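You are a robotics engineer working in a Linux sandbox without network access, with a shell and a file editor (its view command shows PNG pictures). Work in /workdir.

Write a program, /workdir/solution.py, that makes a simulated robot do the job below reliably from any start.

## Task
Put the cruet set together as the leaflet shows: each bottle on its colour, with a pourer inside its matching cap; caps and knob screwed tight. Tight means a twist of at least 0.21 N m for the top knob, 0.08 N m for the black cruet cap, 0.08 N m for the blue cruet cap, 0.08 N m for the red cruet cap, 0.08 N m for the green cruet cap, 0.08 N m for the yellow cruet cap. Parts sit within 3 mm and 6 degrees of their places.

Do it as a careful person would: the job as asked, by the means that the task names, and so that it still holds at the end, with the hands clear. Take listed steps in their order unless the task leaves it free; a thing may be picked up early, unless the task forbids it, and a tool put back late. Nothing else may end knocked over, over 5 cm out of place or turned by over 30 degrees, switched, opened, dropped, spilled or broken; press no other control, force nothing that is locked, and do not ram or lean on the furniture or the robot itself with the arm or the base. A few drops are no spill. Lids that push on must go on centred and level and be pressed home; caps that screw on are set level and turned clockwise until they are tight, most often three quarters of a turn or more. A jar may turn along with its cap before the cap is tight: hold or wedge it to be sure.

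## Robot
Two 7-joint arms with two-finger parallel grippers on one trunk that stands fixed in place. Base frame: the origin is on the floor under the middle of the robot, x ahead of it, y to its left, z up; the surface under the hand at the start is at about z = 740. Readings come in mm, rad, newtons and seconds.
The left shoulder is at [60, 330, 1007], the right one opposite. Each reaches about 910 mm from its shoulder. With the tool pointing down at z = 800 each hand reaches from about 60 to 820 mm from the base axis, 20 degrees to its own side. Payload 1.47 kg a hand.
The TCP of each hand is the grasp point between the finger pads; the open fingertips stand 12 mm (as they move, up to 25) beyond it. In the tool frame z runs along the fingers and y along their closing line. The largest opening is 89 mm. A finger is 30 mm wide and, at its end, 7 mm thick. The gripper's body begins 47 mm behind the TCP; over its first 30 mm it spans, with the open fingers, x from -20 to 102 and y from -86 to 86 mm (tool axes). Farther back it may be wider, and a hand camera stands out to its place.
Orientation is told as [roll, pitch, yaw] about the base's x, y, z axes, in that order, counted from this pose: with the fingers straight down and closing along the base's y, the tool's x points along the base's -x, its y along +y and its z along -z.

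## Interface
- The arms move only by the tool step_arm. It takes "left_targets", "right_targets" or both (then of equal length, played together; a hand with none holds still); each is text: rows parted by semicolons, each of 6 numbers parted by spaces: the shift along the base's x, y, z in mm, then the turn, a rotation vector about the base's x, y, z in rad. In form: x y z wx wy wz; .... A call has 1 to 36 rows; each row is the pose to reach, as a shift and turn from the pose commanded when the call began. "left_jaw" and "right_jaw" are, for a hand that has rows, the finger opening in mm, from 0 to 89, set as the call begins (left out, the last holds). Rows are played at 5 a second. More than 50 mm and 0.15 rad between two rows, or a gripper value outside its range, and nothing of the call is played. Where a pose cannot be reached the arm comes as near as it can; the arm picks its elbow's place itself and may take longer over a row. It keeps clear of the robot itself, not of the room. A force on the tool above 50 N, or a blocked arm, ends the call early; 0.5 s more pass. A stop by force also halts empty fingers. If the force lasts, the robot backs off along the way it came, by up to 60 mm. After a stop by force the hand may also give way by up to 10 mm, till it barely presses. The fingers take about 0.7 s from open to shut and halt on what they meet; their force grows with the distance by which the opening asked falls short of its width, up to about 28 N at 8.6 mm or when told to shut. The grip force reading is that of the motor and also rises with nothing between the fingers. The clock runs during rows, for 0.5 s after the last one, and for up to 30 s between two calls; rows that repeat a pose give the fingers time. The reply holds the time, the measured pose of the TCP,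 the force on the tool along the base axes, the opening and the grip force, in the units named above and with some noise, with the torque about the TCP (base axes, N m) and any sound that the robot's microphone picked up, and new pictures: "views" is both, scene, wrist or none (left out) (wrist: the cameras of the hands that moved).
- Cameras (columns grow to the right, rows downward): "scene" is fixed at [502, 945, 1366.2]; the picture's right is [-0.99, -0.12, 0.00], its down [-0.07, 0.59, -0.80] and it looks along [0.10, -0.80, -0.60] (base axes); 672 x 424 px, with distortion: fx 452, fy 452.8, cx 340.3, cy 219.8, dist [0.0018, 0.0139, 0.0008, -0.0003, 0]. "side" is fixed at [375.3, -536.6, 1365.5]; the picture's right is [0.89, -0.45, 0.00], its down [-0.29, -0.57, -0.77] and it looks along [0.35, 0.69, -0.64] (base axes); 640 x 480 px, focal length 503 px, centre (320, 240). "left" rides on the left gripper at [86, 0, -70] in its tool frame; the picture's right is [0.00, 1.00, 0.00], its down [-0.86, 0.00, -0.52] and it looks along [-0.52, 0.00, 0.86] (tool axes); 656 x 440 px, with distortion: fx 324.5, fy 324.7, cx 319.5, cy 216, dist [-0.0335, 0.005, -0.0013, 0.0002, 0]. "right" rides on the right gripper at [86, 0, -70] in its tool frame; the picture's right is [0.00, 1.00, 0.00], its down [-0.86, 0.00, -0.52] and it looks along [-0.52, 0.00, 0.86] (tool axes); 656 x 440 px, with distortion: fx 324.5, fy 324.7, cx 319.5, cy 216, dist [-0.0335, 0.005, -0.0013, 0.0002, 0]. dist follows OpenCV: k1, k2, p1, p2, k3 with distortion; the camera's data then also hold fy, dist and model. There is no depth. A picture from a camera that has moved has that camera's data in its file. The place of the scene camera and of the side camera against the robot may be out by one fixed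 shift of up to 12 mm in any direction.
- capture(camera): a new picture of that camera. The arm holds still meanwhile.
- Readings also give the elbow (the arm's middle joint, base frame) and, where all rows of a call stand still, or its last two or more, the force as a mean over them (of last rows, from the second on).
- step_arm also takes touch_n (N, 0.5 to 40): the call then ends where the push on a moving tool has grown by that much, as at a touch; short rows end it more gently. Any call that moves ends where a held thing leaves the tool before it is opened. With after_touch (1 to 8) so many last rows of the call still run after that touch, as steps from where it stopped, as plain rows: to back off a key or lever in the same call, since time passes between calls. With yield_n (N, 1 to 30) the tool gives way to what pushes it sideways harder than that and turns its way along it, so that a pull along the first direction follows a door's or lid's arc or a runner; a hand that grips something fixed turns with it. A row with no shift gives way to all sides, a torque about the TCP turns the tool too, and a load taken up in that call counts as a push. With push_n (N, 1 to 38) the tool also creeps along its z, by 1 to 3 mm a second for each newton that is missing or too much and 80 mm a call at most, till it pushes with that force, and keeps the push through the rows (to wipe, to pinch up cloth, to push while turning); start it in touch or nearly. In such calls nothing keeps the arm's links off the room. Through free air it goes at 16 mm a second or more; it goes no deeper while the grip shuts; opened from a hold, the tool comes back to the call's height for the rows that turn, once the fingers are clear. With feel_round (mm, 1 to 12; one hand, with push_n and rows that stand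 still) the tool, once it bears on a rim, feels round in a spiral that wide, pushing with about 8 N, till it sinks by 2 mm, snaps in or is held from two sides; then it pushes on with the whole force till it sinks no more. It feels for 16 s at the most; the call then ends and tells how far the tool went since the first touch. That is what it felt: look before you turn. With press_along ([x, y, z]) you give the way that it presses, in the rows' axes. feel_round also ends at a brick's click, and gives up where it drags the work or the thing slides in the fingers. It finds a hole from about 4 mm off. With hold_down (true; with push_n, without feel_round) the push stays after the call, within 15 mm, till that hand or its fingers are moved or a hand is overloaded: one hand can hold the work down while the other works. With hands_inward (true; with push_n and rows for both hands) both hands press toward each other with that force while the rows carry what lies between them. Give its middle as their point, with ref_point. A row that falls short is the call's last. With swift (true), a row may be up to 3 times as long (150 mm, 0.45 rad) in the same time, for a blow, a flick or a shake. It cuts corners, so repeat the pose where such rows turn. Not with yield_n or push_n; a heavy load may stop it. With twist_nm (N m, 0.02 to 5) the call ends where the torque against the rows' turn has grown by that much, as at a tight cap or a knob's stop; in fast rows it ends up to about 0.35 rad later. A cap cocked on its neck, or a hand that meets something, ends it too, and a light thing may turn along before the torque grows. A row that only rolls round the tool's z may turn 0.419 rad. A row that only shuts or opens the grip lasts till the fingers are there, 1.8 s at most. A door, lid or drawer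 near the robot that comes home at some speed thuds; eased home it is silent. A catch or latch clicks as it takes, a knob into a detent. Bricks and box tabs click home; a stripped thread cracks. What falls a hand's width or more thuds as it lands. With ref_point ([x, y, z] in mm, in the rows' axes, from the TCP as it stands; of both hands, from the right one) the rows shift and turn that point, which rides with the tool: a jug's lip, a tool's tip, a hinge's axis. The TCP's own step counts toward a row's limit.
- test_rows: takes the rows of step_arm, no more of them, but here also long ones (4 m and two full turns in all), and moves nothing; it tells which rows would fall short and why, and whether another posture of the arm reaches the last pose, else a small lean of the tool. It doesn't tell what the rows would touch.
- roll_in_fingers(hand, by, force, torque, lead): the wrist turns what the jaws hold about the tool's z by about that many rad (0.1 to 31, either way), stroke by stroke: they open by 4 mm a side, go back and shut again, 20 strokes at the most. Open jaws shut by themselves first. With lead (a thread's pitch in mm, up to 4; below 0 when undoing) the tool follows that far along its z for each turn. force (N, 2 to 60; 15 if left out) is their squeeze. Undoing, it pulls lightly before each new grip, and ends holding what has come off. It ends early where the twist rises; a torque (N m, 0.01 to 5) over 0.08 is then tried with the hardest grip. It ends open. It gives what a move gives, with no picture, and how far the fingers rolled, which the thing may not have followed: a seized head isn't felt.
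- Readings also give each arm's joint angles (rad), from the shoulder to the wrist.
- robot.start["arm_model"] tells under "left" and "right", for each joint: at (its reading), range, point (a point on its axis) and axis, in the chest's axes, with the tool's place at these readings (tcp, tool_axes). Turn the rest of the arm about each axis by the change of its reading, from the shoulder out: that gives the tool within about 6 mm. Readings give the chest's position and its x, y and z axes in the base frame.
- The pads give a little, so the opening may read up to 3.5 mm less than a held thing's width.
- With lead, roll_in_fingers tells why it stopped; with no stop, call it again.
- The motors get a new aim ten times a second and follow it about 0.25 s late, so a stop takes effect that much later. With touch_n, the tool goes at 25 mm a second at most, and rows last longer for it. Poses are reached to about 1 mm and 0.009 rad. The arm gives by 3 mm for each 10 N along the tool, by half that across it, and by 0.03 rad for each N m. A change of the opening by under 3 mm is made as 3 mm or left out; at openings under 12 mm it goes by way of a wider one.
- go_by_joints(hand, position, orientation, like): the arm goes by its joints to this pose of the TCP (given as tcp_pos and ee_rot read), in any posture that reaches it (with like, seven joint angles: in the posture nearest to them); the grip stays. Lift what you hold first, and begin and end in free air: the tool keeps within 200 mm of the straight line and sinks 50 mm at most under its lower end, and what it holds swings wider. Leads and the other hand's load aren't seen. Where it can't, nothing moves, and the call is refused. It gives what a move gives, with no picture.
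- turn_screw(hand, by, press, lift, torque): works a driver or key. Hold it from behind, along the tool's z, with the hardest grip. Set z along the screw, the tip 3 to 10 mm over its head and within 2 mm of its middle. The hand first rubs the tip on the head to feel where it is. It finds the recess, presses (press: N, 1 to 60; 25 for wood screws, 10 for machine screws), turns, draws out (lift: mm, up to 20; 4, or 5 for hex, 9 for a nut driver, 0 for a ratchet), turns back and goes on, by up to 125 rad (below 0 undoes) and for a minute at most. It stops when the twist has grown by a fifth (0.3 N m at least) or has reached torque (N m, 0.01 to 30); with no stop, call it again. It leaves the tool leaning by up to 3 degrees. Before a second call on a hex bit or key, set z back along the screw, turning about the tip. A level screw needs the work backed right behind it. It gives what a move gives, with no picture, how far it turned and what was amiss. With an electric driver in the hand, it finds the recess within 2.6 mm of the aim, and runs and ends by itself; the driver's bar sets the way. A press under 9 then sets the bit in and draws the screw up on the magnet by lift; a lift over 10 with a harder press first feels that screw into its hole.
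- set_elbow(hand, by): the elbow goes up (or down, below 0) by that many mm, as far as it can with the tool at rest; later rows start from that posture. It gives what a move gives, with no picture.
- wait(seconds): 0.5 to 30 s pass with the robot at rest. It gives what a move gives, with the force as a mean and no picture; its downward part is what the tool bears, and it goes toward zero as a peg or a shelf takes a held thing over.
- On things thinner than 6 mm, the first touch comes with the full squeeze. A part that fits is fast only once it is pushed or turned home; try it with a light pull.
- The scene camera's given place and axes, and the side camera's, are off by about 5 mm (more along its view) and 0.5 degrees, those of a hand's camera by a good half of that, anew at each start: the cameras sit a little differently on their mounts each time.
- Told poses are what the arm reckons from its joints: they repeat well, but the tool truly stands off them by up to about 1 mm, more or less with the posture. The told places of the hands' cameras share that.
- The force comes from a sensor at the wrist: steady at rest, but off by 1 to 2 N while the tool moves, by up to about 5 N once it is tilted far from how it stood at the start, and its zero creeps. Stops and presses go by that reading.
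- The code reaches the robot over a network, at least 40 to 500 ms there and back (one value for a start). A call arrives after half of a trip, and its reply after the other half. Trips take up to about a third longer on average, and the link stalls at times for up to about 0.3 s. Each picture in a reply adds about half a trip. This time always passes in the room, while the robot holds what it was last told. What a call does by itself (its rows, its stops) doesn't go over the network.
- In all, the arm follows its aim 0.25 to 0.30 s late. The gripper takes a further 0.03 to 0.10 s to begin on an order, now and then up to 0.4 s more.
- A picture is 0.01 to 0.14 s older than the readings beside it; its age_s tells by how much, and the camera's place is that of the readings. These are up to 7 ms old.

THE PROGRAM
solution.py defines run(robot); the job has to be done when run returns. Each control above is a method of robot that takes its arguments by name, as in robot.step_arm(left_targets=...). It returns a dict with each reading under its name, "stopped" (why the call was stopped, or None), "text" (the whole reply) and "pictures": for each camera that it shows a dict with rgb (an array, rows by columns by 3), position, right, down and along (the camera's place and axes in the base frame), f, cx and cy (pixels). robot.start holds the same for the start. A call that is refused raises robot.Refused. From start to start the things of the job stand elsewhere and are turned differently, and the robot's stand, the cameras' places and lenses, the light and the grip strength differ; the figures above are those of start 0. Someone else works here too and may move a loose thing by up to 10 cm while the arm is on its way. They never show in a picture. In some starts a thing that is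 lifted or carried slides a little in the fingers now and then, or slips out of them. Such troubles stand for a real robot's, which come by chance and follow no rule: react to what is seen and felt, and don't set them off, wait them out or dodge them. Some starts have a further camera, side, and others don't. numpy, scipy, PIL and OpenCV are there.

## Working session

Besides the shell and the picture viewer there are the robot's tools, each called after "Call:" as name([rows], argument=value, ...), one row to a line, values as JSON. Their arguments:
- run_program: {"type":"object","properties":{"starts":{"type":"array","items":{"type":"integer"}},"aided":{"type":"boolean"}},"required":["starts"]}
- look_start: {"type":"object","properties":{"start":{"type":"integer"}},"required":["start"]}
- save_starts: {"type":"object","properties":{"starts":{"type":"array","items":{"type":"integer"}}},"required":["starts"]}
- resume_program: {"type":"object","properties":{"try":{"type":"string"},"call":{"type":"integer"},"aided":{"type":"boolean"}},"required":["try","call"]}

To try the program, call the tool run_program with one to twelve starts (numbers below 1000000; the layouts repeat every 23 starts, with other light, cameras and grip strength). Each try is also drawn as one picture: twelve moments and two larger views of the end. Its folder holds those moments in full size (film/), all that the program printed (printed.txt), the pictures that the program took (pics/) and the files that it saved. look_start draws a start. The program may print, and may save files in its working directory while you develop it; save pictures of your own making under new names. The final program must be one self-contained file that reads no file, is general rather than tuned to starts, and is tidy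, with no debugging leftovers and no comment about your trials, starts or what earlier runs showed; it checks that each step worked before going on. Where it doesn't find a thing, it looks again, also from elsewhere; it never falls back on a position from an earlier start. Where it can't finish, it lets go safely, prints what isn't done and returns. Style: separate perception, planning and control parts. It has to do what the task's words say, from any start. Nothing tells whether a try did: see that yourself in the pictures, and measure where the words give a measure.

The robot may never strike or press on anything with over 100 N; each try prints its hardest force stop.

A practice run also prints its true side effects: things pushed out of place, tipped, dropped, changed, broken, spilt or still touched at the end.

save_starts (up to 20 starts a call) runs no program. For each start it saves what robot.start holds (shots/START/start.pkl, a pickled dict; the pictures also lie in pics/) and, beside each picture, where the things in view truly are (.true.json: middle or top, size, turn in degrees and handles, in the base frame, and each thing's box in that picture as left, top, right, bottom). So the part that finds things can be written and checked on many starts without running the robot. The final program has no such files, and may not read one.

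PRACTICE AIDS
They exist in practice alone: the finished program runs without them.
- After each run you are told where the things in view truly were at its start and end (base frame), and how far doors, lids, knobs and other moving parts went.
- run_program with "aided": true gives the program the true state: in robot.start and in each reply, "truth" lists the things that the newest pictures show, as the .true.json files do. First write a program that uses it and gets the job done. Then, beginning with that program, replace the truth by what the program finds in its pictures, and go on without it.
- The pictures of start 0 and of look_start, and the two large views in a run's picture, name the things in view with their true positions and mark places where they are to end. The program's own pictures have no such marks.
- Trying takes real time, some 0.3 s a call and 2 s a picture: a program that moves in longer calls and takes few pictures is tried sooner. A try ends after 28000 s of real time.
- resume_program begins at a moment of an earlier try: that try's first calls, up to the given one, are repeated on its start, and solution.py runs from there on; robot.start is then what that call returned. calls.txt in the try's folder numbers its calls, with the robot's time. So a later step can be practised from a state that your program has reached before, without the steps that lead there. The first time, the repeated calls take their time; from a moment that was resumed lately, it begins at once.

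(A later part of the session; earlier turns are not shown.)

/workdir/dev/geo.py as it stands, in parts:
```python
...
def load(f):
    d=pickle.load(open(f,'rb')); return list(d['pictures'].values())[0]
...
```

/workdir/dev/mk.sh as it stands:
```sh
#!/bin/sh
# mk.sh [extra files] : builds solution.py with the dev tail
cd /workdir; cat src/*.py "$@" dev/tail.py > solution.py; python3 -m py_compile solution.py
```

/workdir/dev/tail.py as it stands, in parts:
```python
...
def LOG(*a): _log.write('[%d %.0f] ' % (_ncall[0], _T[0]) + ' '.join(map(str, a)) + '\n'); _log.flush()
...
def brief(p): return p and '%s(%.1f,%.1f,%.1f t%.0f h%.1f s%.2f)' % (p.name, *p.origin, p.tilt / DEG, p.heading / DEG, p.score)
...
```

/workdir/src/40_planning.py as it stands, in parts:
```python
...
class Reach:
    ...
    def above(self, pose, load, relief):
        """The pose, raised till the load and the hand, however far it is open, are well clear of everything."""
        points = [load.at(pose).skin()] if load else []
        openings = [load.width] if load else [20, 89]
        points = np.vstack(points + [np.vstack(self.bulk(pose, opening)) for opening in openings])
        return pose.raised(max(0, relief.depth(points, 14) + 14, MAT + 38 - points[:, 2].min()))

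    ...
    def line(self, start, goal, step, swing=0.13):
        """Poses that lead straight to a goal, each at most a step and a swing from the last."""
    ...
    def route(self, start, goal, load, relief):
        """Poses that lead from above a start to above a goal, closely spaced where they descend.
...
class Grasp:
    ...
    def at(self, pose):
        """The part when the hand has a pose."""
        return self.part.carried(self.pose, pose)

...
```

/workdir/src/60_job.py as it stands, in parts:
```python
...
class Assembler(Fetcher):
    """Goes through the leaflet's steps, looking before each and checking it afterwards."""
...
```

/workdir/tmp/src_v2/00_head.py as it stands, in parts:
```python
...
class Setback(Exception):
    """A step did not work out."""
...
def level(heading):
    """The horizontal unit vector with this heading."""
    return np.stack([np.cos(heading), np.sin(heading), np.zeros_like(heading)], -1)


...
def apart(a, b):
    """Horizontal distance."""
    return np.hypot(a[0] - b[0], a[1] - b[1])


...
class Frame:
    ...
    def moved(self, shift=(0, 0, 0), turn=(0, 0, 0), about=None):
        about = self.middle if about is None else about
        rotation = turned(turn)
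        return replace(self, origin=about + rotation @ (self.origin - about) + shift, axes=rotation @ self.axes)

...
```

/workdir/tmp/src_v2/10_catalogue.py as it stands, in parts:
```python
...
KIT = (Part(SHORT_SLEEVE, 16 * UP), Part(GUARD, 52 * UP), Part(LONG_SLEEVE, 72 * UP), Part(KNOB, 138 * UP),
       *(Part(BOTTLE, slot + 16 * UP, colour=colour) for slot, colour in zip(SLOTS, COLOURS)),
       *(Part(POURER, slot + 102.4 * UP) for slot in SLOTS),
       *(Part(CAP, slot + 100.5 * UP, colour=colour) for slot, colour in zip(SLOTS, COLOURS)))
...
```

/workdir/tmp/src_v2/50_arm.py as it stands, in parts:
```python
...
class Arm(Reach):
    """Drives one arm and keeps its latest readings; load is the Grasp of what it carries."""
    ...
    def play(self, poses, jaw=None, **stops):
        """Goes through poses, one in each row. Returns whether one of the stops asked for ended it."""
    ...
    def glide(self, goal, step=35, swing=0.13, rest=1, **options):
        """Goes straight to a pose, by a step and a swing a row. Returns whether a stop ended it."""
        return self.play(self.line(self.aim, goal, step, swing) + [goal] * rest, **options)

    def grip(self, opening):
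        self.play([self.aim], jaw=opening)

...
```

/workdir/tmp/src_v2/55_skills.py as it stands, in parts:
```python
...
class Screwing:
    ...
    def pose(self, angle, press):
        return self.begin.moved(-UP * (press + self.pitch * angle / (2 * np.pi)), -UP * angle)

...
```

```bash
cd /workdir && for f in runs/*/log.txt; do grep -B3 "PRINT.*slipped" $f | cut -c1-125 | sed "s|^|$(echo $f | cut -d/ -f2) |"; done | grep -v "^.* --$" | sed -E 's/ F \[[^]]*\]//; s/ T \[[^]]*\]//' | head -90
```

```text
022_start0 [238 524]   . l 1 jaw=0 [509.1, 31.2, 859.1] [0.003, -0.002, 2.618] w 21.8 q 0.3 0
022_start0 [239 525]   . l 4  [509.3, 31.5, 883.7] [0.002, -0.002, 2.618] w 21.8 q 0.3 0.3 0
022_start0 [240 527]   . l 11  [485.0, 86.6, 944.5] [-0.002, 0.0, 2.709] w 0.0 q 0.3 0.1 0.3
022_start0 [240 527] PRINT Setback on trying to fit the blue bottle: the blue bottle slipped
022_start0 [610 1307]   . l 6 touch_n=4 [384.4, -5.4, 780.5] [-0.002, -0.002, 2.356] w 22.6 
022_start0 [611 1308]   . l 1 jaw=0 [384.5, -5.5, 780.7] [-0.002, -0.002, 2.356] w 11.3 q 0.
022_start0 [612 1310]   . l 4  [384.8, -5.0, 805.6] [-0.002, -0.002, 2.356] w 0.0 q 0.5 0.3 
022_start0 [612 1310] PRINT Setback on trying to fit the pourer: the pourer slipped
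022_start2 [42 86]   . l 1 jaw=0 [592.7, 251.8, 889.2] [-0.002, 0.0, 2.995] w 7.9 q -0.1 0.3
022_start2 [43 88]   . l 4  [592.9, 251.8, 913.7] [-0.002, 0.002, 2.995] w 7.9 q -0.1 0.3 0.
022_start2 [44 89]   . l 10  [548.0, 249.2, 937.8] [-0.002, 0.007, 2.997] w 0.0 q -0.1 0.1 0.3 2.
022_start2 [44 89] PRINT Setback on trying to set the stand up: the stand slipped
022_start5 [42 87]   . l 1 jaw=0 [608.8, 261.5, 888.8] [0.0, 0.0, 3.014] w 8.1 q -0.1 0.4 0.2 1
022_start5 [43 89]   . l 4  [608.6, 261.1, 914.1] [0.002, 0.0, 3.013] w 8.1 q -0.1 0.3 0.2 1.8 
022_start5 [44 91]   . l 10  [458.5, 252.9, 936.4] [0.0, 0.005, 3.012] w 0.0 q -0.1 -0.2 0.3 2.3 
022_start5 [44 91] PRINT Setback on trying to set the stand up: the stand slipped
023_start48 [68 153]   . l 1 jaw=0 [455.1, 639.3, 787.4] [0.004, -0.002, -2.487] w 17.9 q -0.8 0.4
023_start48 [69 154]   . l 4  [454.9, 639.3, 811.6] [0.004, -0.002, -2.487] w 17.9 q -0.8 0.3 0.2
023_start48 [70 157]   . l 18  [416.1, 469.3, 881.1] [-0.002, 0.002, -2.916] w 0.0 q -0.7 -0.2 0.3
023_start48 [70 157] PRINT Setback on trying to fit the short sleeve: the short sleeve slipped
023_start48 [334 785]   . l 1 jaw=0 [542.1, 76.3, 859.4] [-0.002, 0.004, 2.618] w 20.8 q 0.4 0.4 
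023_start48 [335 787]   . l 4  [542.4, 76.4, 884.6] [-0.002, 0.004, 2.618] w 20.8 q 0.4 0.3 0.0 
023_start48 [336 788]   . l 12  [541.8, 76.1, 887.5] [-0.002, 0.004, 2.618] w 0.0 q 0.4 0.3 0.0 
023_start48 [336 788] PRINT Setback on trying to fit the blue bottle: the blue bottle slipped
023_start54 [181 373]   . l 1 jaw=0 [509.8, 275.1, 782.5] [-0.002, 0.0, 3.009] w 31.6 q -0.0 0.3
023_start54 [182 374]   . l 4  [508.8, 275.3, 807.4] [-0.002, 0.0, 3.009] w 31.6 q -0.0 0.2 0
023_start54 [183 376]   . l 11  [457.5, 212.8, 871.7] [-0.002, -0.002, 2.824] w 0.0 q 0.0 -0.0 
023_start54 [183 376] PRINT Setback on trying to fit the knob: the knob slipped
023_start54 [611 1260]   . r 1 jaw=0 [633.1, -231.2, 790.2] [-0.003, 0.0, -2.883] w 12.0 q -0.1 0.
023_start54 [612 1262]   . r 4  [632.8, -230.5, 815.0] [-0.003, 0.0, -2.883] w 12.0 q -0.1 0.6 0
023_start54 [613 1263]   . r 16  [546.2, -188.9, 829.2] [0.005, 0.005, -2.75] w 0.0 q -0.0 0.3 0.3
023_start54 [613 1263] PRINT Setback on trying to fit the pourer: the pourer slipped
023_start57 [422 937]   . l 1 jaw=0 [422.3, -80.2, 848.3] [-0.001, -0.002, 2.36] w 21.9 q 0.1 0.6
023_start57 [423 938]   . l 4  [422.1, -79.8, 873.9] [-0.003, -0.002, 2.36] w 21.9 q 0.1 0.5 0.
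023_start57 [424 940]   . l 19  [421.7, -27.8, 972.0] [0.002, 0.002, 2.288] w 0.0 q -0.2 0.2 1.
023_start57 [424 940] PRINT Setback on trying to fit the black bottle: the black bottle slipped
026_start70 [358 866]   . r 1 jaw=0 [727.1, -20.8, 858.1] [0.003, 0.263, -2.62] w 21.6 q 0.3 0
026_start70 [359 868]   . r 4  [727.5, -20.5, 883.1] [0.005, 0.262, -2.62] w 21.6 q 0.3 0.8 0.2
026_start70 [360 869]   . r 17  [727.6, -20.1, 886.8] [0.005, 0.263, -2.62] w 0.0 q 0.3 0.8 0.2 
026_start70 [360 869] PRINT Setback on trying to fit the green bottle: the green bottle slipped
026_start73 [42 94]   . l 1 jaw=0 [591.2, 158.7, 889.0] [-0.002, 0.0, 2.829] w 8.0 q -0.1 0.4 
026_start73 [43 96]   . l 4  [591.0, 158.3, 914.1] [-0.002, 0.0, 2.829] w 8.0 q -0.1 0.4 0.5 1.8 
026_start73 [44 97]   . l 10  [480.1, 152.9, 938.0] [-0.003, 0.005, 2.829] w 0.0 q -0.1 -0.0 0.5
026_start73 [44 97] PRINT Setback on trying to make ready for the short sleeve: the stand slipped
026_start73 [180 389]   . l 1 jaw=0 [581.5, 523.5, 810.7] [0.0, -0.002, -2.749] w 18.1 q -0.8 
026_start73 [181 391]   . l 4  [582.0, 523.5, 836.4] [0.0, -0.002, -2.747] w 18.1 q -0.8 0.5 0.
026_start73 [182 394]   . l 19  [420.2, 256.6, 943.4] [-0.007, 0.007, -3.004] w 0.0 q -0.6 -0.5 0
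026_start73 [182 394] PRINT Setback on trying to fit the long sleeve: the long sleeve slipped
026_start79 [602 1202]   . l 1 jaw=0 [554.8, -19.2, 795.3] [-0.002, 0.002, 2.487] w 30.3 q 0.
026_start79 [603 1203]   . l 4  [554.8, -19.5, 819.9] [0.003, 0.0, 2.491] w 30.7 q 0.3 0.6 0.3 1
026_start79 [604 1206]   . l 15  [413.5, 173.4, 903.6] [0.002, 0.007, -3.079] w 0.0 q 0.2 -0.2 
026_start79 [604 1206] PRINT Setback on trying to fit the blue cap: the blue cap slipped
032_start17 [42 90]   . l 1 jaw=0 [585.9, 149.8, 889.0] [-0.002, -0.002, 2.812] w 8.1 q -0.1 0.4
032_start17 [43 91]   . l 4  [585.7, 150.3, 914.6] [0.002, 0.0, 2.812] w 8.1 q -0.1 0.4 0.4 1.8 -
032_start17 [44 94]   . l 10  [400.2, 149.9, 936.4] [0.002, 0.002, 2.812] w 0.0 q -0.1 -0.3 0.5 2.4
032_start17 [44 94] PRINT Setback on trying to make ready for the short sleeve: the stand slipped
035_start100 [89 190]   . l 4  [500.0, 496.8, 775.6] [0.003, 0.961, 1.702] w 18.0 q -1.2 0.8 0.6 
035_start100 [90 197]   . l 34  [388.6, -28.0, 864.2] [0.002, -0.602, -2.798] w 18.0 q -0.1 0.6 
035_start100 [91 199]   . l 3 touch_n=4 [388.6, -27.9, 825.2] [0.0, -0.602, -2.798] w 0.0 q -0.0
035_start100 [91 199] PRINT Setback on trying to fit the short sleeve: the short sleeve slipped
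035_start100 [196 450]   . l 1 jaw=0 [642.7, 307.5, 783.9] [0.005, 0.0, -3.14] w 24.0 q 0.0 0.6 0.
035_start100 [197 452]   . l 4  [642.8, 308.0, 791.7] [0.005, 0.0, -3.14] w 24.0 q 0.0 0.6 0.0 1
035_start100 [198 453]   . l 16  [630.4, 300.3, 821.7] [0.004, 0.002, 3.11] w 0.0 q 0.0 0.5 0.0 1.8
035_start100 [198 453] PRINT Setback on trying to fit the guard: the guard slipped
035_start100 [621 1352]   . l 1 jaw=0 [354.9, -95.1, 847.8] [0.0, 0.0, 2.225] w 21.9 q -1.3 -0.5 2.
035_start100 [622 1354]   . l 4  [354.6, -95.1, 855.9] [0.0, 0.0, 2.225] w 21.9 q -1.3 -0.5 2.2 2.
035_start100 [623 1355]   . l 12  [351.7, -80.4, 896.5] [0.0, 0.0, 2.246] w 0.0 q -1.2 -0.4 2.1 2.0
035_start100 [623 1355] PRINT Setback on trying to fit the black bottle: the black bottle slipped
035_start103 [331 690]   . l 1 jaw=0 [420.3, -78.9, 848.8] [0.0, 0.002, 2.354] w 21.6 q 0.1 0.5 0.8 
035_start103 [332 691]   . l 4  [420.5, -78.6, 857.5] [0.0, 0.003, 2.354] w 21.6 q 0.1 0.5 0.8 1.9
035_start103 [333 693]   . l 12  [417.9, 7.7, 981.0] [-0.004, 0.002, 2.419] w 0.0 q -0.2 0.1 1.0 2
035_start103 [333 693] PRINT Setback on trying to fit the green bottle: the green bottle slipped
035_start108 [353 823]   . l 1 jaw=0 [651.1, 26.9, 859.4] [0.002, 0.001, 2.618] w 21.6 q 0.4 0.8 
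035_start108 [354 825]   . l 4  [650.9, 26.9, 867.4] [0.002, 0.001, 2.618] w 21.6 q 0.4 0.8 0.2
035_start108 [355 828]   . l 22  [539.5, 134.2, 956.0] [0.0, 0.001, 2.511] w 0.0 q 0.2 0.2 0.2 1.
035_start108 [355 828] PRINT Setback on trying to fit the yellow bottle: the yellow bottle slipped
036_start1000 [407 848]   . r 1 jaw=0 [710.6, -145.6, 858.7] [-0.002, 0.262, -2.882] w 21.2 q -0.2 0
036_start1000 [408 849]   . r 4  [710.4, -144.7, 866.6] [-0.002, 0.262, -2.88] w 21.2 q -0.2 0.7 0.
036_start1000 [409 851]   . r 16  [652.2, -133.1, 903.8] [0.002, 0.258, -2.794] w 0.0 q -0.3 0.5 0.7
036_start1000 [409 851] PRINT Setback on trying to fit the black bottle: the black bottle slipped
036_start1002 [139 332]   . l 1 jaw=0 [538.6, 520.3, 768.2] [-0.002, 0.962, 1.543] w 17.9 q -0.9 
036_start1002 [140 334]   . l 4  [538.7, 520.4, 776.3] [-0.002, 0.962, 1.543] w 17.9 q -0.9 0.9 
036_start1002 [141 336]   . l 36  [475.7, 296.4, 839.1] [-0.058, 0.388, 1.484] w 0.0 q -0.6 0.1 
036_start1002 [141 336] PRINT Setback on trying to fit the long sleeve: the long sleeve slipped
036_start1002 [333 776]   . l 1 jaw=0 [548.5, -34.9, 858.9] [0.0, -0.002, 2.487] w 22.1 q 0.8 0.6 
036_start1002 [334 778]   . l 4  [548.1, -34.7, 867.4] [0.0, -0.002, 2.487] w 22.1 q 0.8 0.6 -0
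036_start1002 [335 780]   . l 13  [502.1, 0.6, 950.3] [-0.004, 0.003, 2.307] w 0.0 q 0.8 0.3 -0.
036_start1002 [335 780] PRINT Setback on trying to fit the blue bottle: the blue bottle slipped
036_start1002 [572 1311]   . l 1 jaw=0 [469.8, -133.9, 858.7] [-0.002, 0.002, 2.356] w 22.1 q 0.6 
036_start1002 [573 1312]   . l 4  [470.0, -134.7, 866.8] [-0.002, 0.002, 2.356] w 22.1 q 0.6 0.6 
```

```bash
cd /workdir && cat > dev/drops.py <<'E'

# ---- fault injection: random drops ----
_R = {}
_travel = Arm.travel
def _travel2(s, goal, relief, opening=None):
    r, job = _R['r'], _R['job']
    if s.load and s.load is not _R.get('last') and apart(goal.origin, s.aim.origin) > 60:
        _R['last'] = s.load
        if r.random() < (0.27 if not job.setbacks else 0.08) and _R['n'] < 9:
            _R['n'] += 1
            way = s.route(s.aim, goal, s.load, relief)
            rise = s.line(s.aim, way[0], 25) + way[:1] if way[0].origin[2] > s.aim.origin[2] + 1 else []
            k = max(2, int(len(way) * r.uniform(0.1, 0.85)))
            s.play(rise + way[1:k])
            p = s.load.at(s.aim)
            if s.load.part.shape.name != 'stand':
                with suppress(OutOfReach): s.glide(s.above(s.aim.moved(turn=level(r.random() * 7) * r.uniform(0, .35), about=p.middle), s.load, relief))
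            LOG('FAULT drop', brief(s.load.at(s.aim)))
            s.load = None; s.grip(s.opening + 25); s.grip(0)
            raise Setback('dropped')
    _travel(s, goal, relief, opening)
Arm.travel = _travel2
def run(robot):
    job = Assembler(robot)
    _R.update(job=job, n=0, r=np.random.default_rng(int(abs(job.left.pose.origin.sum() * 10 + job.right.pose.origin[0] * 1000))))
    job.done = {("tighten", cap) for cap in KIT[-4:]}
    job.run()
E
dev/mk.sh dev/drops.py; cat dev/sm.py | head -30
```

```text
#!/usr/bin/env python3
# sm.py RUN [from] : one line per step
import sys,re,glob
for f in sorted(glob.glob(f'/workdir/runs/{sys.argv[1]}/log.txt')):
    a=int(sys.argv[2]) if len(sys.argv)>2 else 0; out='\n'+f.split('/')[-2]; last=''
    for l in open(f):
        m=re.match(r'\[(\d+) \d+\] +(\S+) ?(.*)',l)
        if not m: out+='\n'+l.rstrip()[:150]; continue
        n,k,r=int(m[1]),m[2],m[3]
        if n<a: continue
        nums=lambda s:[float(x) for x in re.findall(r'-?\d+\.?\d*(?:e[-+]\d+)?',s)]
        if k=='====': out+=f' |{n} '+r.replace('FIT ','').replace('TIGHTEN ','T').replace(' sleeve','').replace(' bottle','B').replace(' cap','C').replace('pourer','P')
        elif k=='INSPECT':
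            x,y=(nums(s) for s in r.split('->'))
            d=y and ((x[0]-y[0])**2+(x[1]-y[1])**2)**.5
            out+=' I(none)' if not y else ' I(%.0f t%d %.2f)'%(d,y[3],y[5]) if d>3 or y[3]>3 or y[5]<.42 else ''
        elif k=='GRASP': out+='' if 'final' in r else ' '+r[0].upper()
        elif k=='INHAND': x=nums(r); out+=' H%.0f'%x[0] if abs(x[0])>.1 else ' h'
        elif k=='NECK': x=nums(r); out+=' N(%.1f %.1f %.2f)'%tuple(x) if x[2]<.45 or x[0]**2+x[1]**2>4 else ''
        elif k=='CHECK': x=nums(r); out+=' C(%.1f %.1f %.1f %.2f)'%tuple(x) if x[3]<.33 or x[0]**2+x[1]**2+x[2]**2>7 else ''
        elif k=='FAULT': out+=' *%s*'%r.split()[0]
        elif k=='GUARD': out+=' G'+r.split()[0]
        elif k in('BORNE','PROUD','AHEAD'): out+=' %s%.2f'%(k[0],nums(r)[0]) if k!='PROUD' or abs(nums(r)[0])>.8 else ''
        elif k=='.' and ' by=' in r: out+=' e'
        elif k=='PRINT': out+=f' !!{n} '+r.split(': ',1)[-1].replace('the ','')[:70]
        elif k=='SURVEY': out+=' S%d/%d'%tuple(nums(r)[7:5:-1])
        elif k=='REFUSED': out+=f' REFUSED{n}'
        elif k=='.' and 'feel_round' in r: out+=f' FEEL{n}'
        elif k=='.' and 'heard' in r: out+=f' {n}'+re.search('heard[^\']*',r)[0][6:]
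        elif k=='.' and 'fall short' in r: out+=' x'
```

Call:
run_program(starts=[2301,2304,2306,2308,2310,2312,2315,2319], aided=true)

```text
start 2301: the program ran to its end; ended at 672 s after 322 calls; force stops 0; side effects: none; picture: runs/047_start2301/film.png
truly, at the start (base frame, mm): cruet stand middle [609.0, 264.0, 815.0], turned -88.0 degrees; short sleeve middle [547.0, 625.0, 758.0], turned -65.0 degrees; long sleeve middle [477.0, 590.0, 783.0], turned -110.0 degrees; ring guard middle [649.0, 495.0, 760.0], turned -90.0 degrees; black banded cruet middle [497.0, -22.0, 798.0], turned -99.0 degrees; pourer middle [528.0, -86.0, 763.0], turned 171.0 degrees; blue banded cruet middle [533.0, 175.0, 761.0], turned -157.0 degrees; pourer middle [571.0, 32.0, 763.0], turned -5.0 degrees; red banded cruet middle [739.0, 116.0, 798.0], turned 103.0 degrees; pourer middle [683.0, -118.0, 763.0], turned -179.0 degrees; green banded cruet middle [731.0, -19.0, 798.0], turned 73.0 degrees; pourer middle [429.0, 36.0, 750.0], turned 99.0 degrees; yellow banded cruet middle [641.0, 79.0, 798.0], turned 145.0 degrees; pourer middle [596.0, -21.0, 763.0], turned -54.0 degrees; top knob middle [510.0, 425.0, 763.0], turned 90.0 degrees; black cruet cap middle [555.0, -133.0, 766.0], turned 90.0 degrees
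truly, at the end (base frame, mm): cruet stand middle [497.0, 275.0, 835.0], turned -108.0 degrees; short sleeve middle [547.0, 625.0, 758.0], turned -65.0 degrees; long sleeve middle [477.0, 590.0, 783.0], turned -110.0 degrees; ring guard middle [649.0, 495.0, 760.0], turned -90.0 degrees; black banded cruet middle [497.0, -22.0, 798.0], turned -99.0 degrees; pourer middle [528.0, -86.0, 763.0], turned 171.0 degrees; blue banded cruet middle [502.0, 166.0, 764.0], turned -144.0 degrees; pourer middle [571.0, 32.0, 763.0], turned -5.0 degrees; red banded cruet middle [739.0, 116.0, 798.0], turned 103.0 degrees; pourer middle [683.0, -118.0, 763.0], turned -179.0 degrees; green banded cruet middle [731.0, -19.0, 798.0], turned 73.0 degrees; pourer middle [429.0, 36.0, 750.0], turned 99.0 degrees; yellow banded cruet middle [641.0, 79.0, 798.0], turned 145.0 degrees; pourer middle [596.0, -21.0, 763.0], turned -54.0 degrees; top knob middle [510.0, 425.0, 763.0], turned 90.0 degrees; black cruet cap middle [555.0, -133.0, 766.0], turned 90.0 degrees
Setback on trying to make ready for the short sleeve: dropped
Setback on trying to make ready for the short sleeve: the left hand met something
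Setback on trying to make ready for the short sleeve: the left hand met something
Setback on trying to make ready for the short sleeve: the left hand met something
Setback on trying to make ready for the short sleeve: the left hand met something
Setback on trying to make ready for the short sleeve: the left hand met something
Not done: make ready for the short sleeve; fit the short sleeve; fit the guard; align the guard; fit the long sleeve; fit the knob; tighten the knob; check the guard; fit the blue bottle; fit the red bottle; fit the green bottle; fit the yellow bottle; fit the black bottle; fit the pourer; fit the pourer; fit the pourer; fit the pourer; fit the pourer; fit the blue cap; fit the red cap; fit the green cap; fit the yellow cap; fit the black cap; tighten the blue cap.

start 2304: the program ran to its end; ended at 3735 s after 1896 calls; force stops 0; side effects: none; picture: runs/047_start2304/film.png
truly, at the start (base frame, mm): cruet stand middle [591.0, 159.0, 815.0], turned -85.0 degrees; short sleeve middle [629.0, 529.0, 749.0], turned 178.0 degrees; long sleeve middle [581.0, 524.0, 773.0], turned -65.0 degrees; ring guard middle [649.0, 395.0, 760.0], turned -90.0 degrees; black banded cruet middle [665.0, -86.0, 798.0], turned -88.0 degrees; pourer middle [742.0, -210.0, 763.0], turned 177.0 degrees; blue banded cruet middle [554.0, 14.0, 798.0], turned 10.0 degrees; pourer middle [708.0, -147.0, 763.0], turned -51.0 degrees; red banded cruet middle [745.0, 103.0, 788.0], turned -92.0 degrees; pourer middle [458.0, -137.0, 753.0], turned -173.0 degrees; green banded cruet middle [511.0, -94.0, 798.0], turned 101.0 degrees; pourer middle [653.0, -148.0, 763.0], turned -155.0 degrees; yellow banded cruet middle [644.0, 1.0, 798.0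], turned 49.0 degrees; pourer middle [590.0, -107.0, 763.0], turned -4.0 degrees; top knob middle [510.0, 325.0, 763.0], turned 90.0 degrees; black cruet cap middle [438.0, -73.0, 755.0], turned -78.0 degrees
truly, at the end (base frame, mm): cruet stand middle [422.0, 155.0, 815.0], turned -67.0 degrees; short sleeve middle [421.0, 156.0, 774.0], turned -137.0 degrees; long sleeve middle [421.0, 155.0, 845.0], turned -80.0 degrees; ring guard middle [418.0, 160.0, 802.0], turned -140.0 degrees; black banded cruet middle [369.0, 133.0, 804.0], turned -53.0 degrees; pourer middle [369.0, 133.0, 855.0], turned -131.0 degrees; blue banded cruet middle [427.0, 99.0, 804.0], turned -16.0 degrees; pourer middle [385.0, 199.0, 855.0], turned -61.0 degrees; red banded cruet middle [479.0, 143.0, 804.0], turned -82.0 degrees; pourer middle [451.0, 207.0, 855.0], turned 20.0 degrees; green banded cruet middle [451.0, 207.0, 804.0], turned 148.0 degrees; pourer middle [479.0, 144.0, 855.0], turned -93.0 degrees; yellow banded cruet middle [385.0, 199.0, 804.0], turned 42.0 degrees; pourer middle [426.0, 99.0, 855.0], turned -26.0 degrees; top knob middle [422.0, 155.0, 891.0], turned 68.0 degrees; black cruet cap middle [369.0, 133.0, 857.0], turned -172.0 degrees
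Setback on trying to fit the pourer: dropped
Setback on trying to fit the pourer: dropped
Setback on trying to fit the pourer: dropped
Setback on trying to fit the pourer: dropped
Setback on trying to fit the pourer: dropped
Setback on trying to fit the blue cap: dropped
Setback on trying to fit the green cap: dropped
Setback on trying to fit the yellow cap: dropped
Setback on trying to fit the black cap: dropped
The cruet set is assembled.

start 2306: the program ran to its end; ended at 3001 s after 1594 calls; force stops 0; side effects: none; picture: runs/047_start2306/film.png
truly, at the start (base frame, mm): cruet stand middle [572.0, 102.0, 815.0], turned 75.0 degrees; short sleeve middle [672.0, 304.0, 768.0], turned 103.0 degrees; long sleeve middle [557.0, 378.0, 783.0], turned -97.0 degrees; ring guard middle [687.0, 455.0, 760.0], turned 70.0 degrees; black banded cruet middle [686.0, -132.0, 798.0], turned 130.0 degrees; pourer middle [768.0, -142.0, 763.0], turned 173.0 degrees; blue banded cruet middle [565.0, -70.0, 798.0], turned -90.0 degrees; pourer middle [584.0, -237.0, 763.0], turned -121.0 degrees; red banded cruet middle [779.0, 96.0, 788.0], turned 59.0 degrees; pourer middle [538.0, -167.0, 763.0], turned 106.0 degrees; green banded cruet middle [615.0, -145.0, 798.0], turned -90.0 degrees; pourer middle [704.0, -210.0, 763.0], turned 178.0 degrees; yellow banded cruet middle [695.0, -56.0, 798.0], turned -155.0 degrees; pourer middle [792.0, -190.0, 763.0], turned -9.0 degrees; top knob middle [560.0, 275.0, 763.0], turned 90.0 degrees; black cruet cap middle [646.0, -200.0, 766.0], turned -62.0 degrees
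truly, at the end (base frame, mm): cruet stand middle [435.0, 92.0, 815.0], turned 66.0 degrees; short sleeve middle [434.0, 92.0, 774.0], turned 73.0 degrees; long sleeve middle [434.0, 92.0, 845.0], turned -166.0 degrees; ring guard middle [432.0, 97.0, 802.0], turned -151.0 degrees; black banded cruet middle [488.0, 67.0, 804.0], turned 176.0 degrees; pourer middle [406.0, 143.0, 855.0], turned -147.0 degrees; blue banded cruet middle [473.0, 134.0, 804.0], turned -63.0 degrees; pourer middle [473.0, 134.0, 855.0], turned -30.0 degrees; red banded cruet middle [406.0, 143.0, 804.0], turned 49.0 degrees; pourer middle [428.0, 33.0, 855.0], turned -120.0 degrees; green banded cruet middle [378.0, 80.0, 804.0], turned -35.0 degrees; pourer middle [390.0, 21.0, 767.0], turned -137.0 degrees; yellow banded cruet middle [428.0, 33.0, 804.0], turned -151.0 degrees; pourer middle [378.0, 79.0, 855.0], turned 149.0 degrees; top knob middle [435.0, 92.0, 891.0], turned 50.0 degrees; black cruet cap middle [646.0, -200.0, 766.0], turned -62.0 degrees
Setback on trying to fit the guard: dropped
Setback on trying to fit the blue bottle: dropped
Setback on trying to fit the pourer: dropped
Setback on trying to fit the pourer: dropped
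Setback on trying to fit the pourer: dropped
Setback on trying to fit the pourer: the pourer is not where it was
Setback on trying to fit the pourer: there is no room for the hand
Setback on trying to fit the pourer: there is no room for the hand
Setback on trying to fit the pourer: the pourer is not where it was
Setback on trying to fit the pourer: the pourer is not where it was
Setback on trying to fit the pourer: there is no room for the hand
Setback on trying to fit the pourer: the pourer is not where it was
Not done: fit the pourer; fit the blue cap; fit the red cap; fit the green cap; fit the yellow cap; fit the black cap; tighten the blue cap.

start 2308: the program ran to its end; ended at 1225 s after 661 calls; force stops 0; side effects: none; picture: runs/047_start2308/film.png
truly, at the start (base frame, mm): cruet stand middle [585.0, 100.0, 815.0], turned -90.0 degrees; short sleeve middle [502.0, 482.0, 749.0], turned -173.0 degrees; long sleeve middle [475.0, 478.0, 773.0], turned -176.0 degrees; ring guard middle [648.0, 307.0, 760.0], turned 92.0 degrees; black banded cruet middle [665.0, -145.0, 798.0], turned -90.0 degrees; pourer middle [633.0, -231.0, 763.0], turned 58.0 degrees; blue banded cruet middle [515.0, -70.0, 798.0], turned -90.0 degrees; pourer middle [531.0, -245.0, 763.0], turned -100.0 degrees; red banded cruet middle [733.0, 34.0, 760.0], turned -5.0 degrees; pourer middle [557.0, -288.0, 763.0], turned 143.0 degrees; green banded cruet middle [591.0, -161.0, 798.0], turned -120.0 degrees; pourer middle [634.0, -297.0, 763.0], turned 6.0 degrees; yellow banded cruet middle [615.0, -70.0, 798.0], turned -90.0 degrees; pourer middle [716.0, -192.0, 763.0], turned 104.0 degrees; top knob middle [510.0, 275.0, 763.0], turned 90.0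 degrees; black cruet cap middle [481.0, -133.0, 766.0], turned 77.0 degrees
truly, at the end (base frame, mm): cruet stand middle [408.0, 71.0, 815.0], turned -117.0 degrees; short sleeve middle [407.0, 71.0, 774.0], turned -61.0 degrees; long sleeve middle [475.0, 478.0, 773.0], turned -176.0 degrees; ring guard middle [497.0, 148.0, 764.0], turned 59.0 degrees; black banded cruet middle [665.0, -145.0, 798.0], turned -90.0 degrees; pourer middle [633.0, -231.0, 763.0], turned 58.0 degrees; blue banded cruet middle [515.0, -70.0, 798.0], turned -90.0 degrees; pourer middle [531.0, -245.0, 763.0], turned -100.0 degrees; red banded cruet middle [733.0, 34.0, 760.0], turned -5.0 degrees; pourer middle [557.0, -288.0, 763.0], turned 143.0 degrees; green banded cruet middle [591.0, -161.0, 798.0], turned -120.0 degrees; pourer middle [634.0, -297.0, 763.0], turned 6.0 degrees; yellow banded cruet middle [615.0, -70.0, 798.0], turned -90.0 degrees; pourer middle [716.0, -192.0, 763.0], turned 104.0 degrees; top knob middle [510.0, 275.0, 763.0], turned 90.0 degrees; black cruet cap middle [481.0, -133.0, 766.0], turned 77.0 degrees
Setback on trying to fit the short sleeve: dropped
Setback on trying to fit the short sleeve: the right hand shut to 0 mm instead of 18 mm
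Setback on trying to fit the short sleeve: the short sleeve slipped
Setback on trying to fit the guard: dropped
Setback on trying to fit the guard: dropped
Setback on trying to fit the guard: dropped
Setback on trying to fit the guard: the left hand met something
Setback on trying to fit the guard: the left hand met something
Setback on trying to fit the guard: the left hand met something
Not done: fit the guard; align the guard; fit the long sleeve; fit the knob; tighten the knob; check the guard; fit the blue bottle; fit the red bottle; fit the green bottle; fit the yellow bottle; fit the black bottle; fit the pourer; fit the pourer; fit the pourer; fit the pourer; fit the pourer; fit the blue cap; fit the red cap; fit the green cap; fit the yellow cap; fit the black cap; tighten the blue cap.

start 2310: the program ran to its end; ended at 3136 s after 1536 calls; force stops 0; side effects: none; picture: runs/047_start2310/film.png
truly, at the start (base frame, mm): cruet stand middle [586.0, 315.0, 815.0], turned -91.0 degrees; short sleeve middle [482.0, 680.0, 758.0], turned -138.0 degrees; long sleeve middle [473.0, 557.0, 783.0], turned -120.0 degrees; ring guard middle [648.0, 654.0, 760.0], turned 73.0 degrees; black banded cruet middle [690.0, -54.0, 798.0], turned 122.0 degrees; pourer middle [724.0, 26.0, 763.0], turned -105.0 degrees; blue banded cruet middle [515.0, 130.0, 798.0], turned -90.0 degrees; pourer middle [468.0, 83.0, 763.0], turned 176.0 degrees; red banded cruet middle [751.0, 191.0, 788.0], turned -69.0 degrees; pourer middle [475.0, -3.0, 763.0], turned 176.0 degrees; green banded cruet middle [540.0, 60.0, 798.0], turned -159.0 degrees; pourer middle [779.0, 53.0, 751.0], turned -74.0 degrees; yellow banded cruet middle [615.0, 130.0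, 798.0], turned -90.0 degrees; pourer middle [673.0, 4.0, 763.0], turned 104.0 degrees; top knob middle [631.0, 463.0, 763.0], turned -124.0 degrees; black cruet cap middle [666.0, 96.0, 766.0], turned -93.0 degrees
truly, at the end (base frame, mm): cruet stand middle [421.0, 320.0, 815.0], turned -67.0 degrees; short sleeve middle [421.0, 320.0, 774.0], turned -170.0 degrees; long sleeve middle [422.0, 320.0, 845.0], turned 160.0 degrees; ring guard middle [427.0, 318.0, 802.0], turned 77.0 degrees; black banded cruet middle [368.0, 296.0, 804.0], turned 102.0 degrees; pourer middle [383.0, 363.0, 855.0], turned -85.0 degrees; blue banded cruet middle [427.0, 261.0, 804.0], turned -53.0 degrees; pourer middle [427.0, 261.0, 855.0], turned -143.0 degrees; red banded cruet middle [479.0, 306.0, 804.0], turned -105.0 degrees; pourer middle [479.0, 306.0, 855.0], turned 175.0 degrees; green banded cruet middle [453.0, 370.0, 804.0], turned -103.0 degrees; pourer middle [368.0, 296.0, 855.0], turned -170.0 degrees; yellow banded cruet middle [383.0, 363.0, 804.0], turned 170.0 degrees; pourer middle [453.0, 370.0, 855.0], turned 163.0 degrees; top knob middle [421.0, 320.0, 891.0], turned 68.0 degrees; black cruet cap middle [368.0, 296.0, 857.0], turned -64.0 degrees
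Setback on trying to make ready for the short sleeve: dropped
Setback on trying to fit the knob: dropped
Setback on trying to fit the blue bottle: dropped
Setback on trying to fit the yellow bottle: the yellow bottle slipped
Setback on trying to fit the black bottle: dropped
Setback on trying to fit the pourer: the pourer is not where it was
Setback on trying to fit the blue cap: the blue cap sat tight on the mat
Setback on trying to fit the yellow cap: dropped
The cruet set is assembled.

start 2312: the program ran to its end; ended at 4016 s after 1982 calls; force stops 0; side effects: none; picture: runs/047_start2312/film.png
truly, at the start (base frame, mm): cruet stand middle [585.0, 150.0, 815.0], turned -90.0 degrees; short sleeve middle [492.0, 484.0, 768.0], turned -90.0 degrees; long sleeve middle [509.0, 549.0, 773.0], turned 20.0 degrees; ring guard middle [675.0, 357.0, 760.0], turned -15.0 degrees; black banded cruet middle [642.0, -73.0, 798.0], turned 147.0 degrees; pourer middle [514.0, -128.0, 763.0], turned -172.0 degrees; blue banded cruet middle [557.0, 7.0, 798.0], turned 92.0 degrees; pourer middle [591.0, -139.0, 763.0], turned -5.0 degrees; red banded cruet middle [740.0, 91.0, 788.0], turned 177.0 degrees; pourer middle [633.0, -180.0, 763.0], turned 3.0 degrees; green banded cruet middle [565.0, -95.0, 798.0], turned -90.0 degrees; pourer middle [707.0, -162.0, 763.0], turned 65.0 degrees; yellow banded cruet middle [649.0, 9.0, 798.0], turned 26.0 degrees; pourer middle [550.0, -239.0, 763.0], turned -68.0 degrees; top knob middle [510.0, 325.0, 763.0], turned 90.0 degrees; black cruet cap middle [732.0, -48.0, 766.0], turned -35.0 degrees
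truly, at the end (base frame, mm): cruet stand middle [400.0, 170.0, 815.0], turned -67.0 degrees; short sleeve middle [399.0, 170.0, 774.0], turned -101.0 degrees; long sleeve middle [400.0, 171.0, 845.0], turned -75.0 degrees; ring guard middle [401.0, 165.0, 802.0], turned 5.0 degrees; black banded cruet middle [346.0, 145.0, 804.0], turned -101.0 degrees; pourer middle [362.0, 215.0, 855.0], turned -43.0 degrees; blue banded cruet middle [405.0, 111.0, 804.0], turned -102.0 degrees; pourer middle [405.0, 111.0, 855.0], turned 114.0 degrees; red banded cruet middle [455.0, 157.0, 804.0], turned 169.0 degrees; pourer middle [455.0, 157.0, 855.0], turned 42.0 degrees; green banded cruet middle [430.0, 220.0, 804.0], turned -22.0 degrees; pourer middle [430.0, 220.0, 855.0], turned 178.0 degrees; yellow banded cruet middle [361.0, 215.0, 804.0], turned 38.0 degrees; pourer middle [346.0, 145.0, 855.0], turned -169.0 degrees; top knob middle [400.0, 170.0, 891.0], turned 74.0 degrees; black cruet cap middle [346.0, 145.0, 858.0], turned 131.0 degrees
Setback on trying to check the guard: the stand is not where it was
Setback on trying to fit the blue bottle: dropped
Setback on trying to fit the black bottle: dropped
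Setback on trying to fit the pourer: dropped
Setback on trying to fit the pourer: dropped
Setback on trying to fit the pourer: dropped
Setback on trying to fit the pourer: dropped
Setback on trying to fit the red cap: dropped
Setback on trying to fit the red cap: dropped
Setback on trying to fit the red cap: dropped
The cruet set is assembled.

start 2315: the program ran to its end; ended at 3223 s after 1790 calls; force stops 0; side effects: none; picture: runs/047_start2315/film.png
truly, at the start (base frame, mm): cruet stand middle [585.0, 250.0, 815.0], turned -90.0 degrees; short sleeve middle [640.0, 606.0, 768.0], turned -18.0 degrees; long sleeve middle [520.0, 599.0, 783.0], turned -178.0 degrees; ring guard middle [675.0, 460.0, 760.0], turned 102.0 degrees; black banded cruet middle [633.0, 8.0, 798.0], turned -134.0 degrees; pourer middle [437.0, 2.0, 750.0], turned 82.0 degrees; blue banded cruet middle [515.0, 80.0, 798.0], turned -90.0 degrees; pourer middle [499.0, 1.0, 763.0], turned 135.0 degrees; red banded cruet middle [732.0, 196.0, 788.0], turned 4.0 degrees; pourer middle [639.0, -90.0, 763.0], turned 117.0 degrees; green banded cruet middle [565.0, 5.0, 798.0], turned -90.0 degrees; pourer middle [712.0, -30.0, 763.0], turned 22.0 degrees; yellow banded cruet middle [624.0, 114.0, 798.0], turned -58.0 degrees; pourer middle [755.0, -9.0, 763.0], turned -131.0 degrees; top knob middle [510.0, 425.0, 763.0], turned 90.0 degrees; black cruet cap middle [560.0, -122.0, 766.0], turned 36.0 degrees
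truly, at the end (base frame, mm): cruet stand middle [420.0, 250.0, 815.0], turned -90.0 degrees; short sleeve middle [420.0, 250.0, 774.0], turned -65.0 degrees; long sleeve middle [420.0, 250.0, 845.0], turned 109.0 degrees; ring guard middle [424.0, 246.0, 802.0], turned 53.0 degrees; black banded cruet middle [362.0, 250.0, 804.0], turned -117.0 degrees; pourer middle [403.0, 305.0, 855.0], turned 128.0 degrees; blue banded cruet middle [402.0, 194.0, 804.0], turned -135.0 degrees; pourer middle [402.0, 194.0, 855.0], turned 77.0 degrees; red banded cruet middle [465.0, 216.0, 804.0], turned -2.0 degrees; pourer middle [465.0, 216.0, 855.0], turned 152.0 degrees; green banded cruet middle [467.0, 283.0, 804.0], turned -68.0 degrees; pourer middle [455.0, 23.0, 751.0], turned -126.0 degrees; yellow banded cruet middle [403.0, 305.0, 804.0], turned -76.0 degrees; pourer middle [467.0, 283.0, 855.0], turned -81.0 degrees; top knob middle [420.0, 250.0, 891.0], turned 54.0 degrees; black cruet cap middle [562.0, -121.0, 766.0], turned 35.0 degrees
Setback on trying to make ready for the short sleeve: dropped
Setback on trying to fit the short sleeve: dropped
Setback on trying to fit the long sleeve: dropped
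Setback on trying to fit the pourer: dropped
Setback on trying to fit the pourer: dropped
Setback on trying to fit the pourer: dropped
Setback on trying to fit the pourer: there is no room for the hand
Setback on trying to fit the pourer: the right hand met something
Setback on trying to fit the pourer: the right hand shut to 15 mm instead of 26 mm
Setback on trying to fit the pourer: the right hand shut to 16 mm instead of 26 mm
Setback on trying to fit the pourer: there is no room for the hand
Setback on trying to fit the pourer: there is no room for the hand
Setback on trying to fit the pourer: the left hand shut to 16 mm instead of 26 mm
Setback on trying to fit the pourer: there is no room for the hand
Setback on trying to fit the pourer: there is no room for the hand
Setback on trying to fit the pourer: there is no room for the hand
Not done: fit the pourer; fit the blue cap; fit the red cap; fit the green cap; fit the yellow cap; fit the black cap; tighten the blue cap.

start 2319: the program ran to its end; ended at 4067 s after 1967 calls; force stops 0; side effects: none; picture: runs/047_start2319/film.png
truly, at the start (base frame, mm): cruet stand middle [493.0, 154.0, 815.0], turned 6.0 degrees; short sleeve middle [555.0, 444.0, 768.0], turned -177.0 degrees; long sleeve middle [497.0, 501.0, 783.0], turned -177.0 degrees; ring guard middle [673.0, 457.0, 760.0], turned -92.0 degrees; black banded cruet middle [705.0, -110.0, 798.0], turned -73.0 degrees; pourer middle [624.0, -87.0, 763.0], turned -148.0 degrees; blue banded cruet middle [548.0, -22.0, 798.0], turned 97.0 degrees; pourer middle [555.0, -170.0, 763.0], turned -90.0 degrees; red banded cruet middle [624.0, 86.0, 761.0], turned 0.0 degrees; pourer middle [472.0, -131.0, 763.0], turned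 -84.0 degrees; green banded cruet middle [475.0, -54.0, 798.0], turned 162.0 degrees; pourer middle [624.0, -137.0, 763.0], turned -25.0 degrees; yellow banded cruet middle [615.0, -20.0, 798.0], turned -90.0 degrees; pourer middle [604.0, -190.0, 763.0], turned 145.0 degrees; top knob middle [510.0, 325.0, 763.0], turned 90.0 degrees; black cruet cap middle [651.0, -185.0, 766.0], turned 167.0 degrees
truly, at the end (base frame, mm): cruet stand middle [422.0, 150.0, 815.0], turned -67.0 degrees; short sleeve middle [421.0, 150.0, 774.0], turned -34.0 degrees; long sleeve middle [421.0, 150.0, 845.0], turned 35.0 degrees; ring guard middle [424.0, 155.0, 802.0], turned 148.0 degrees; black banded cruet middle [367.0, 127.0, 804.0], turned -133.0 degrees; pourer middle [384.0, 194.0, 855.0], turned -99.0 degrees; blue banded cruet middle [425.0, 93.0, 804.0], turned -135.0 degrees; pourer middle [477.0, 136.0, 855.0], turned -110.0 degrees; red banded cruet middle [477.0, 136.0, 804.0], turned 31.0 degrees; green banded cruet middle [451.0, 198.0, 804.0], turned 98.0 degrees; pourer middle [367.0, 127.0, 855.0], turned 27.0 degrees; yellow banded cruet middle [383.0, 194.0, 804.0], turned -153.0 degrees; pourer middle [451.0, 198.0, 855.0], turned 113.0 degrees; top knob middle [422.0, 150.0, 891.0], turned -25.0 degrees; black cruet cap middle [367.0, 127.0, 857.0], turned 129.0 degrees; blue cruet cap middle [425.0, 93.0, 857.0], turned 9.0 degrees
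Setback on trying to make ready for the short sleeve: dropped
Setback on trying to fit the short sleeve: dropped
Setback on trying to fit the long sleeve: dropped
Setback on trying to fit the knob: the knob is not where it was
Setback on trying to fit the blue bottle: dropped
Setback on trying to fit the blue bottle: dropped
Setback on trying to fit the pourer: dropped
Setback on trying to fit the pourer: dropped
Setback on trying to fit the pourer: dropped
Setback on trying to fit the blue cap: dropped
The cruet set is assembled.
```

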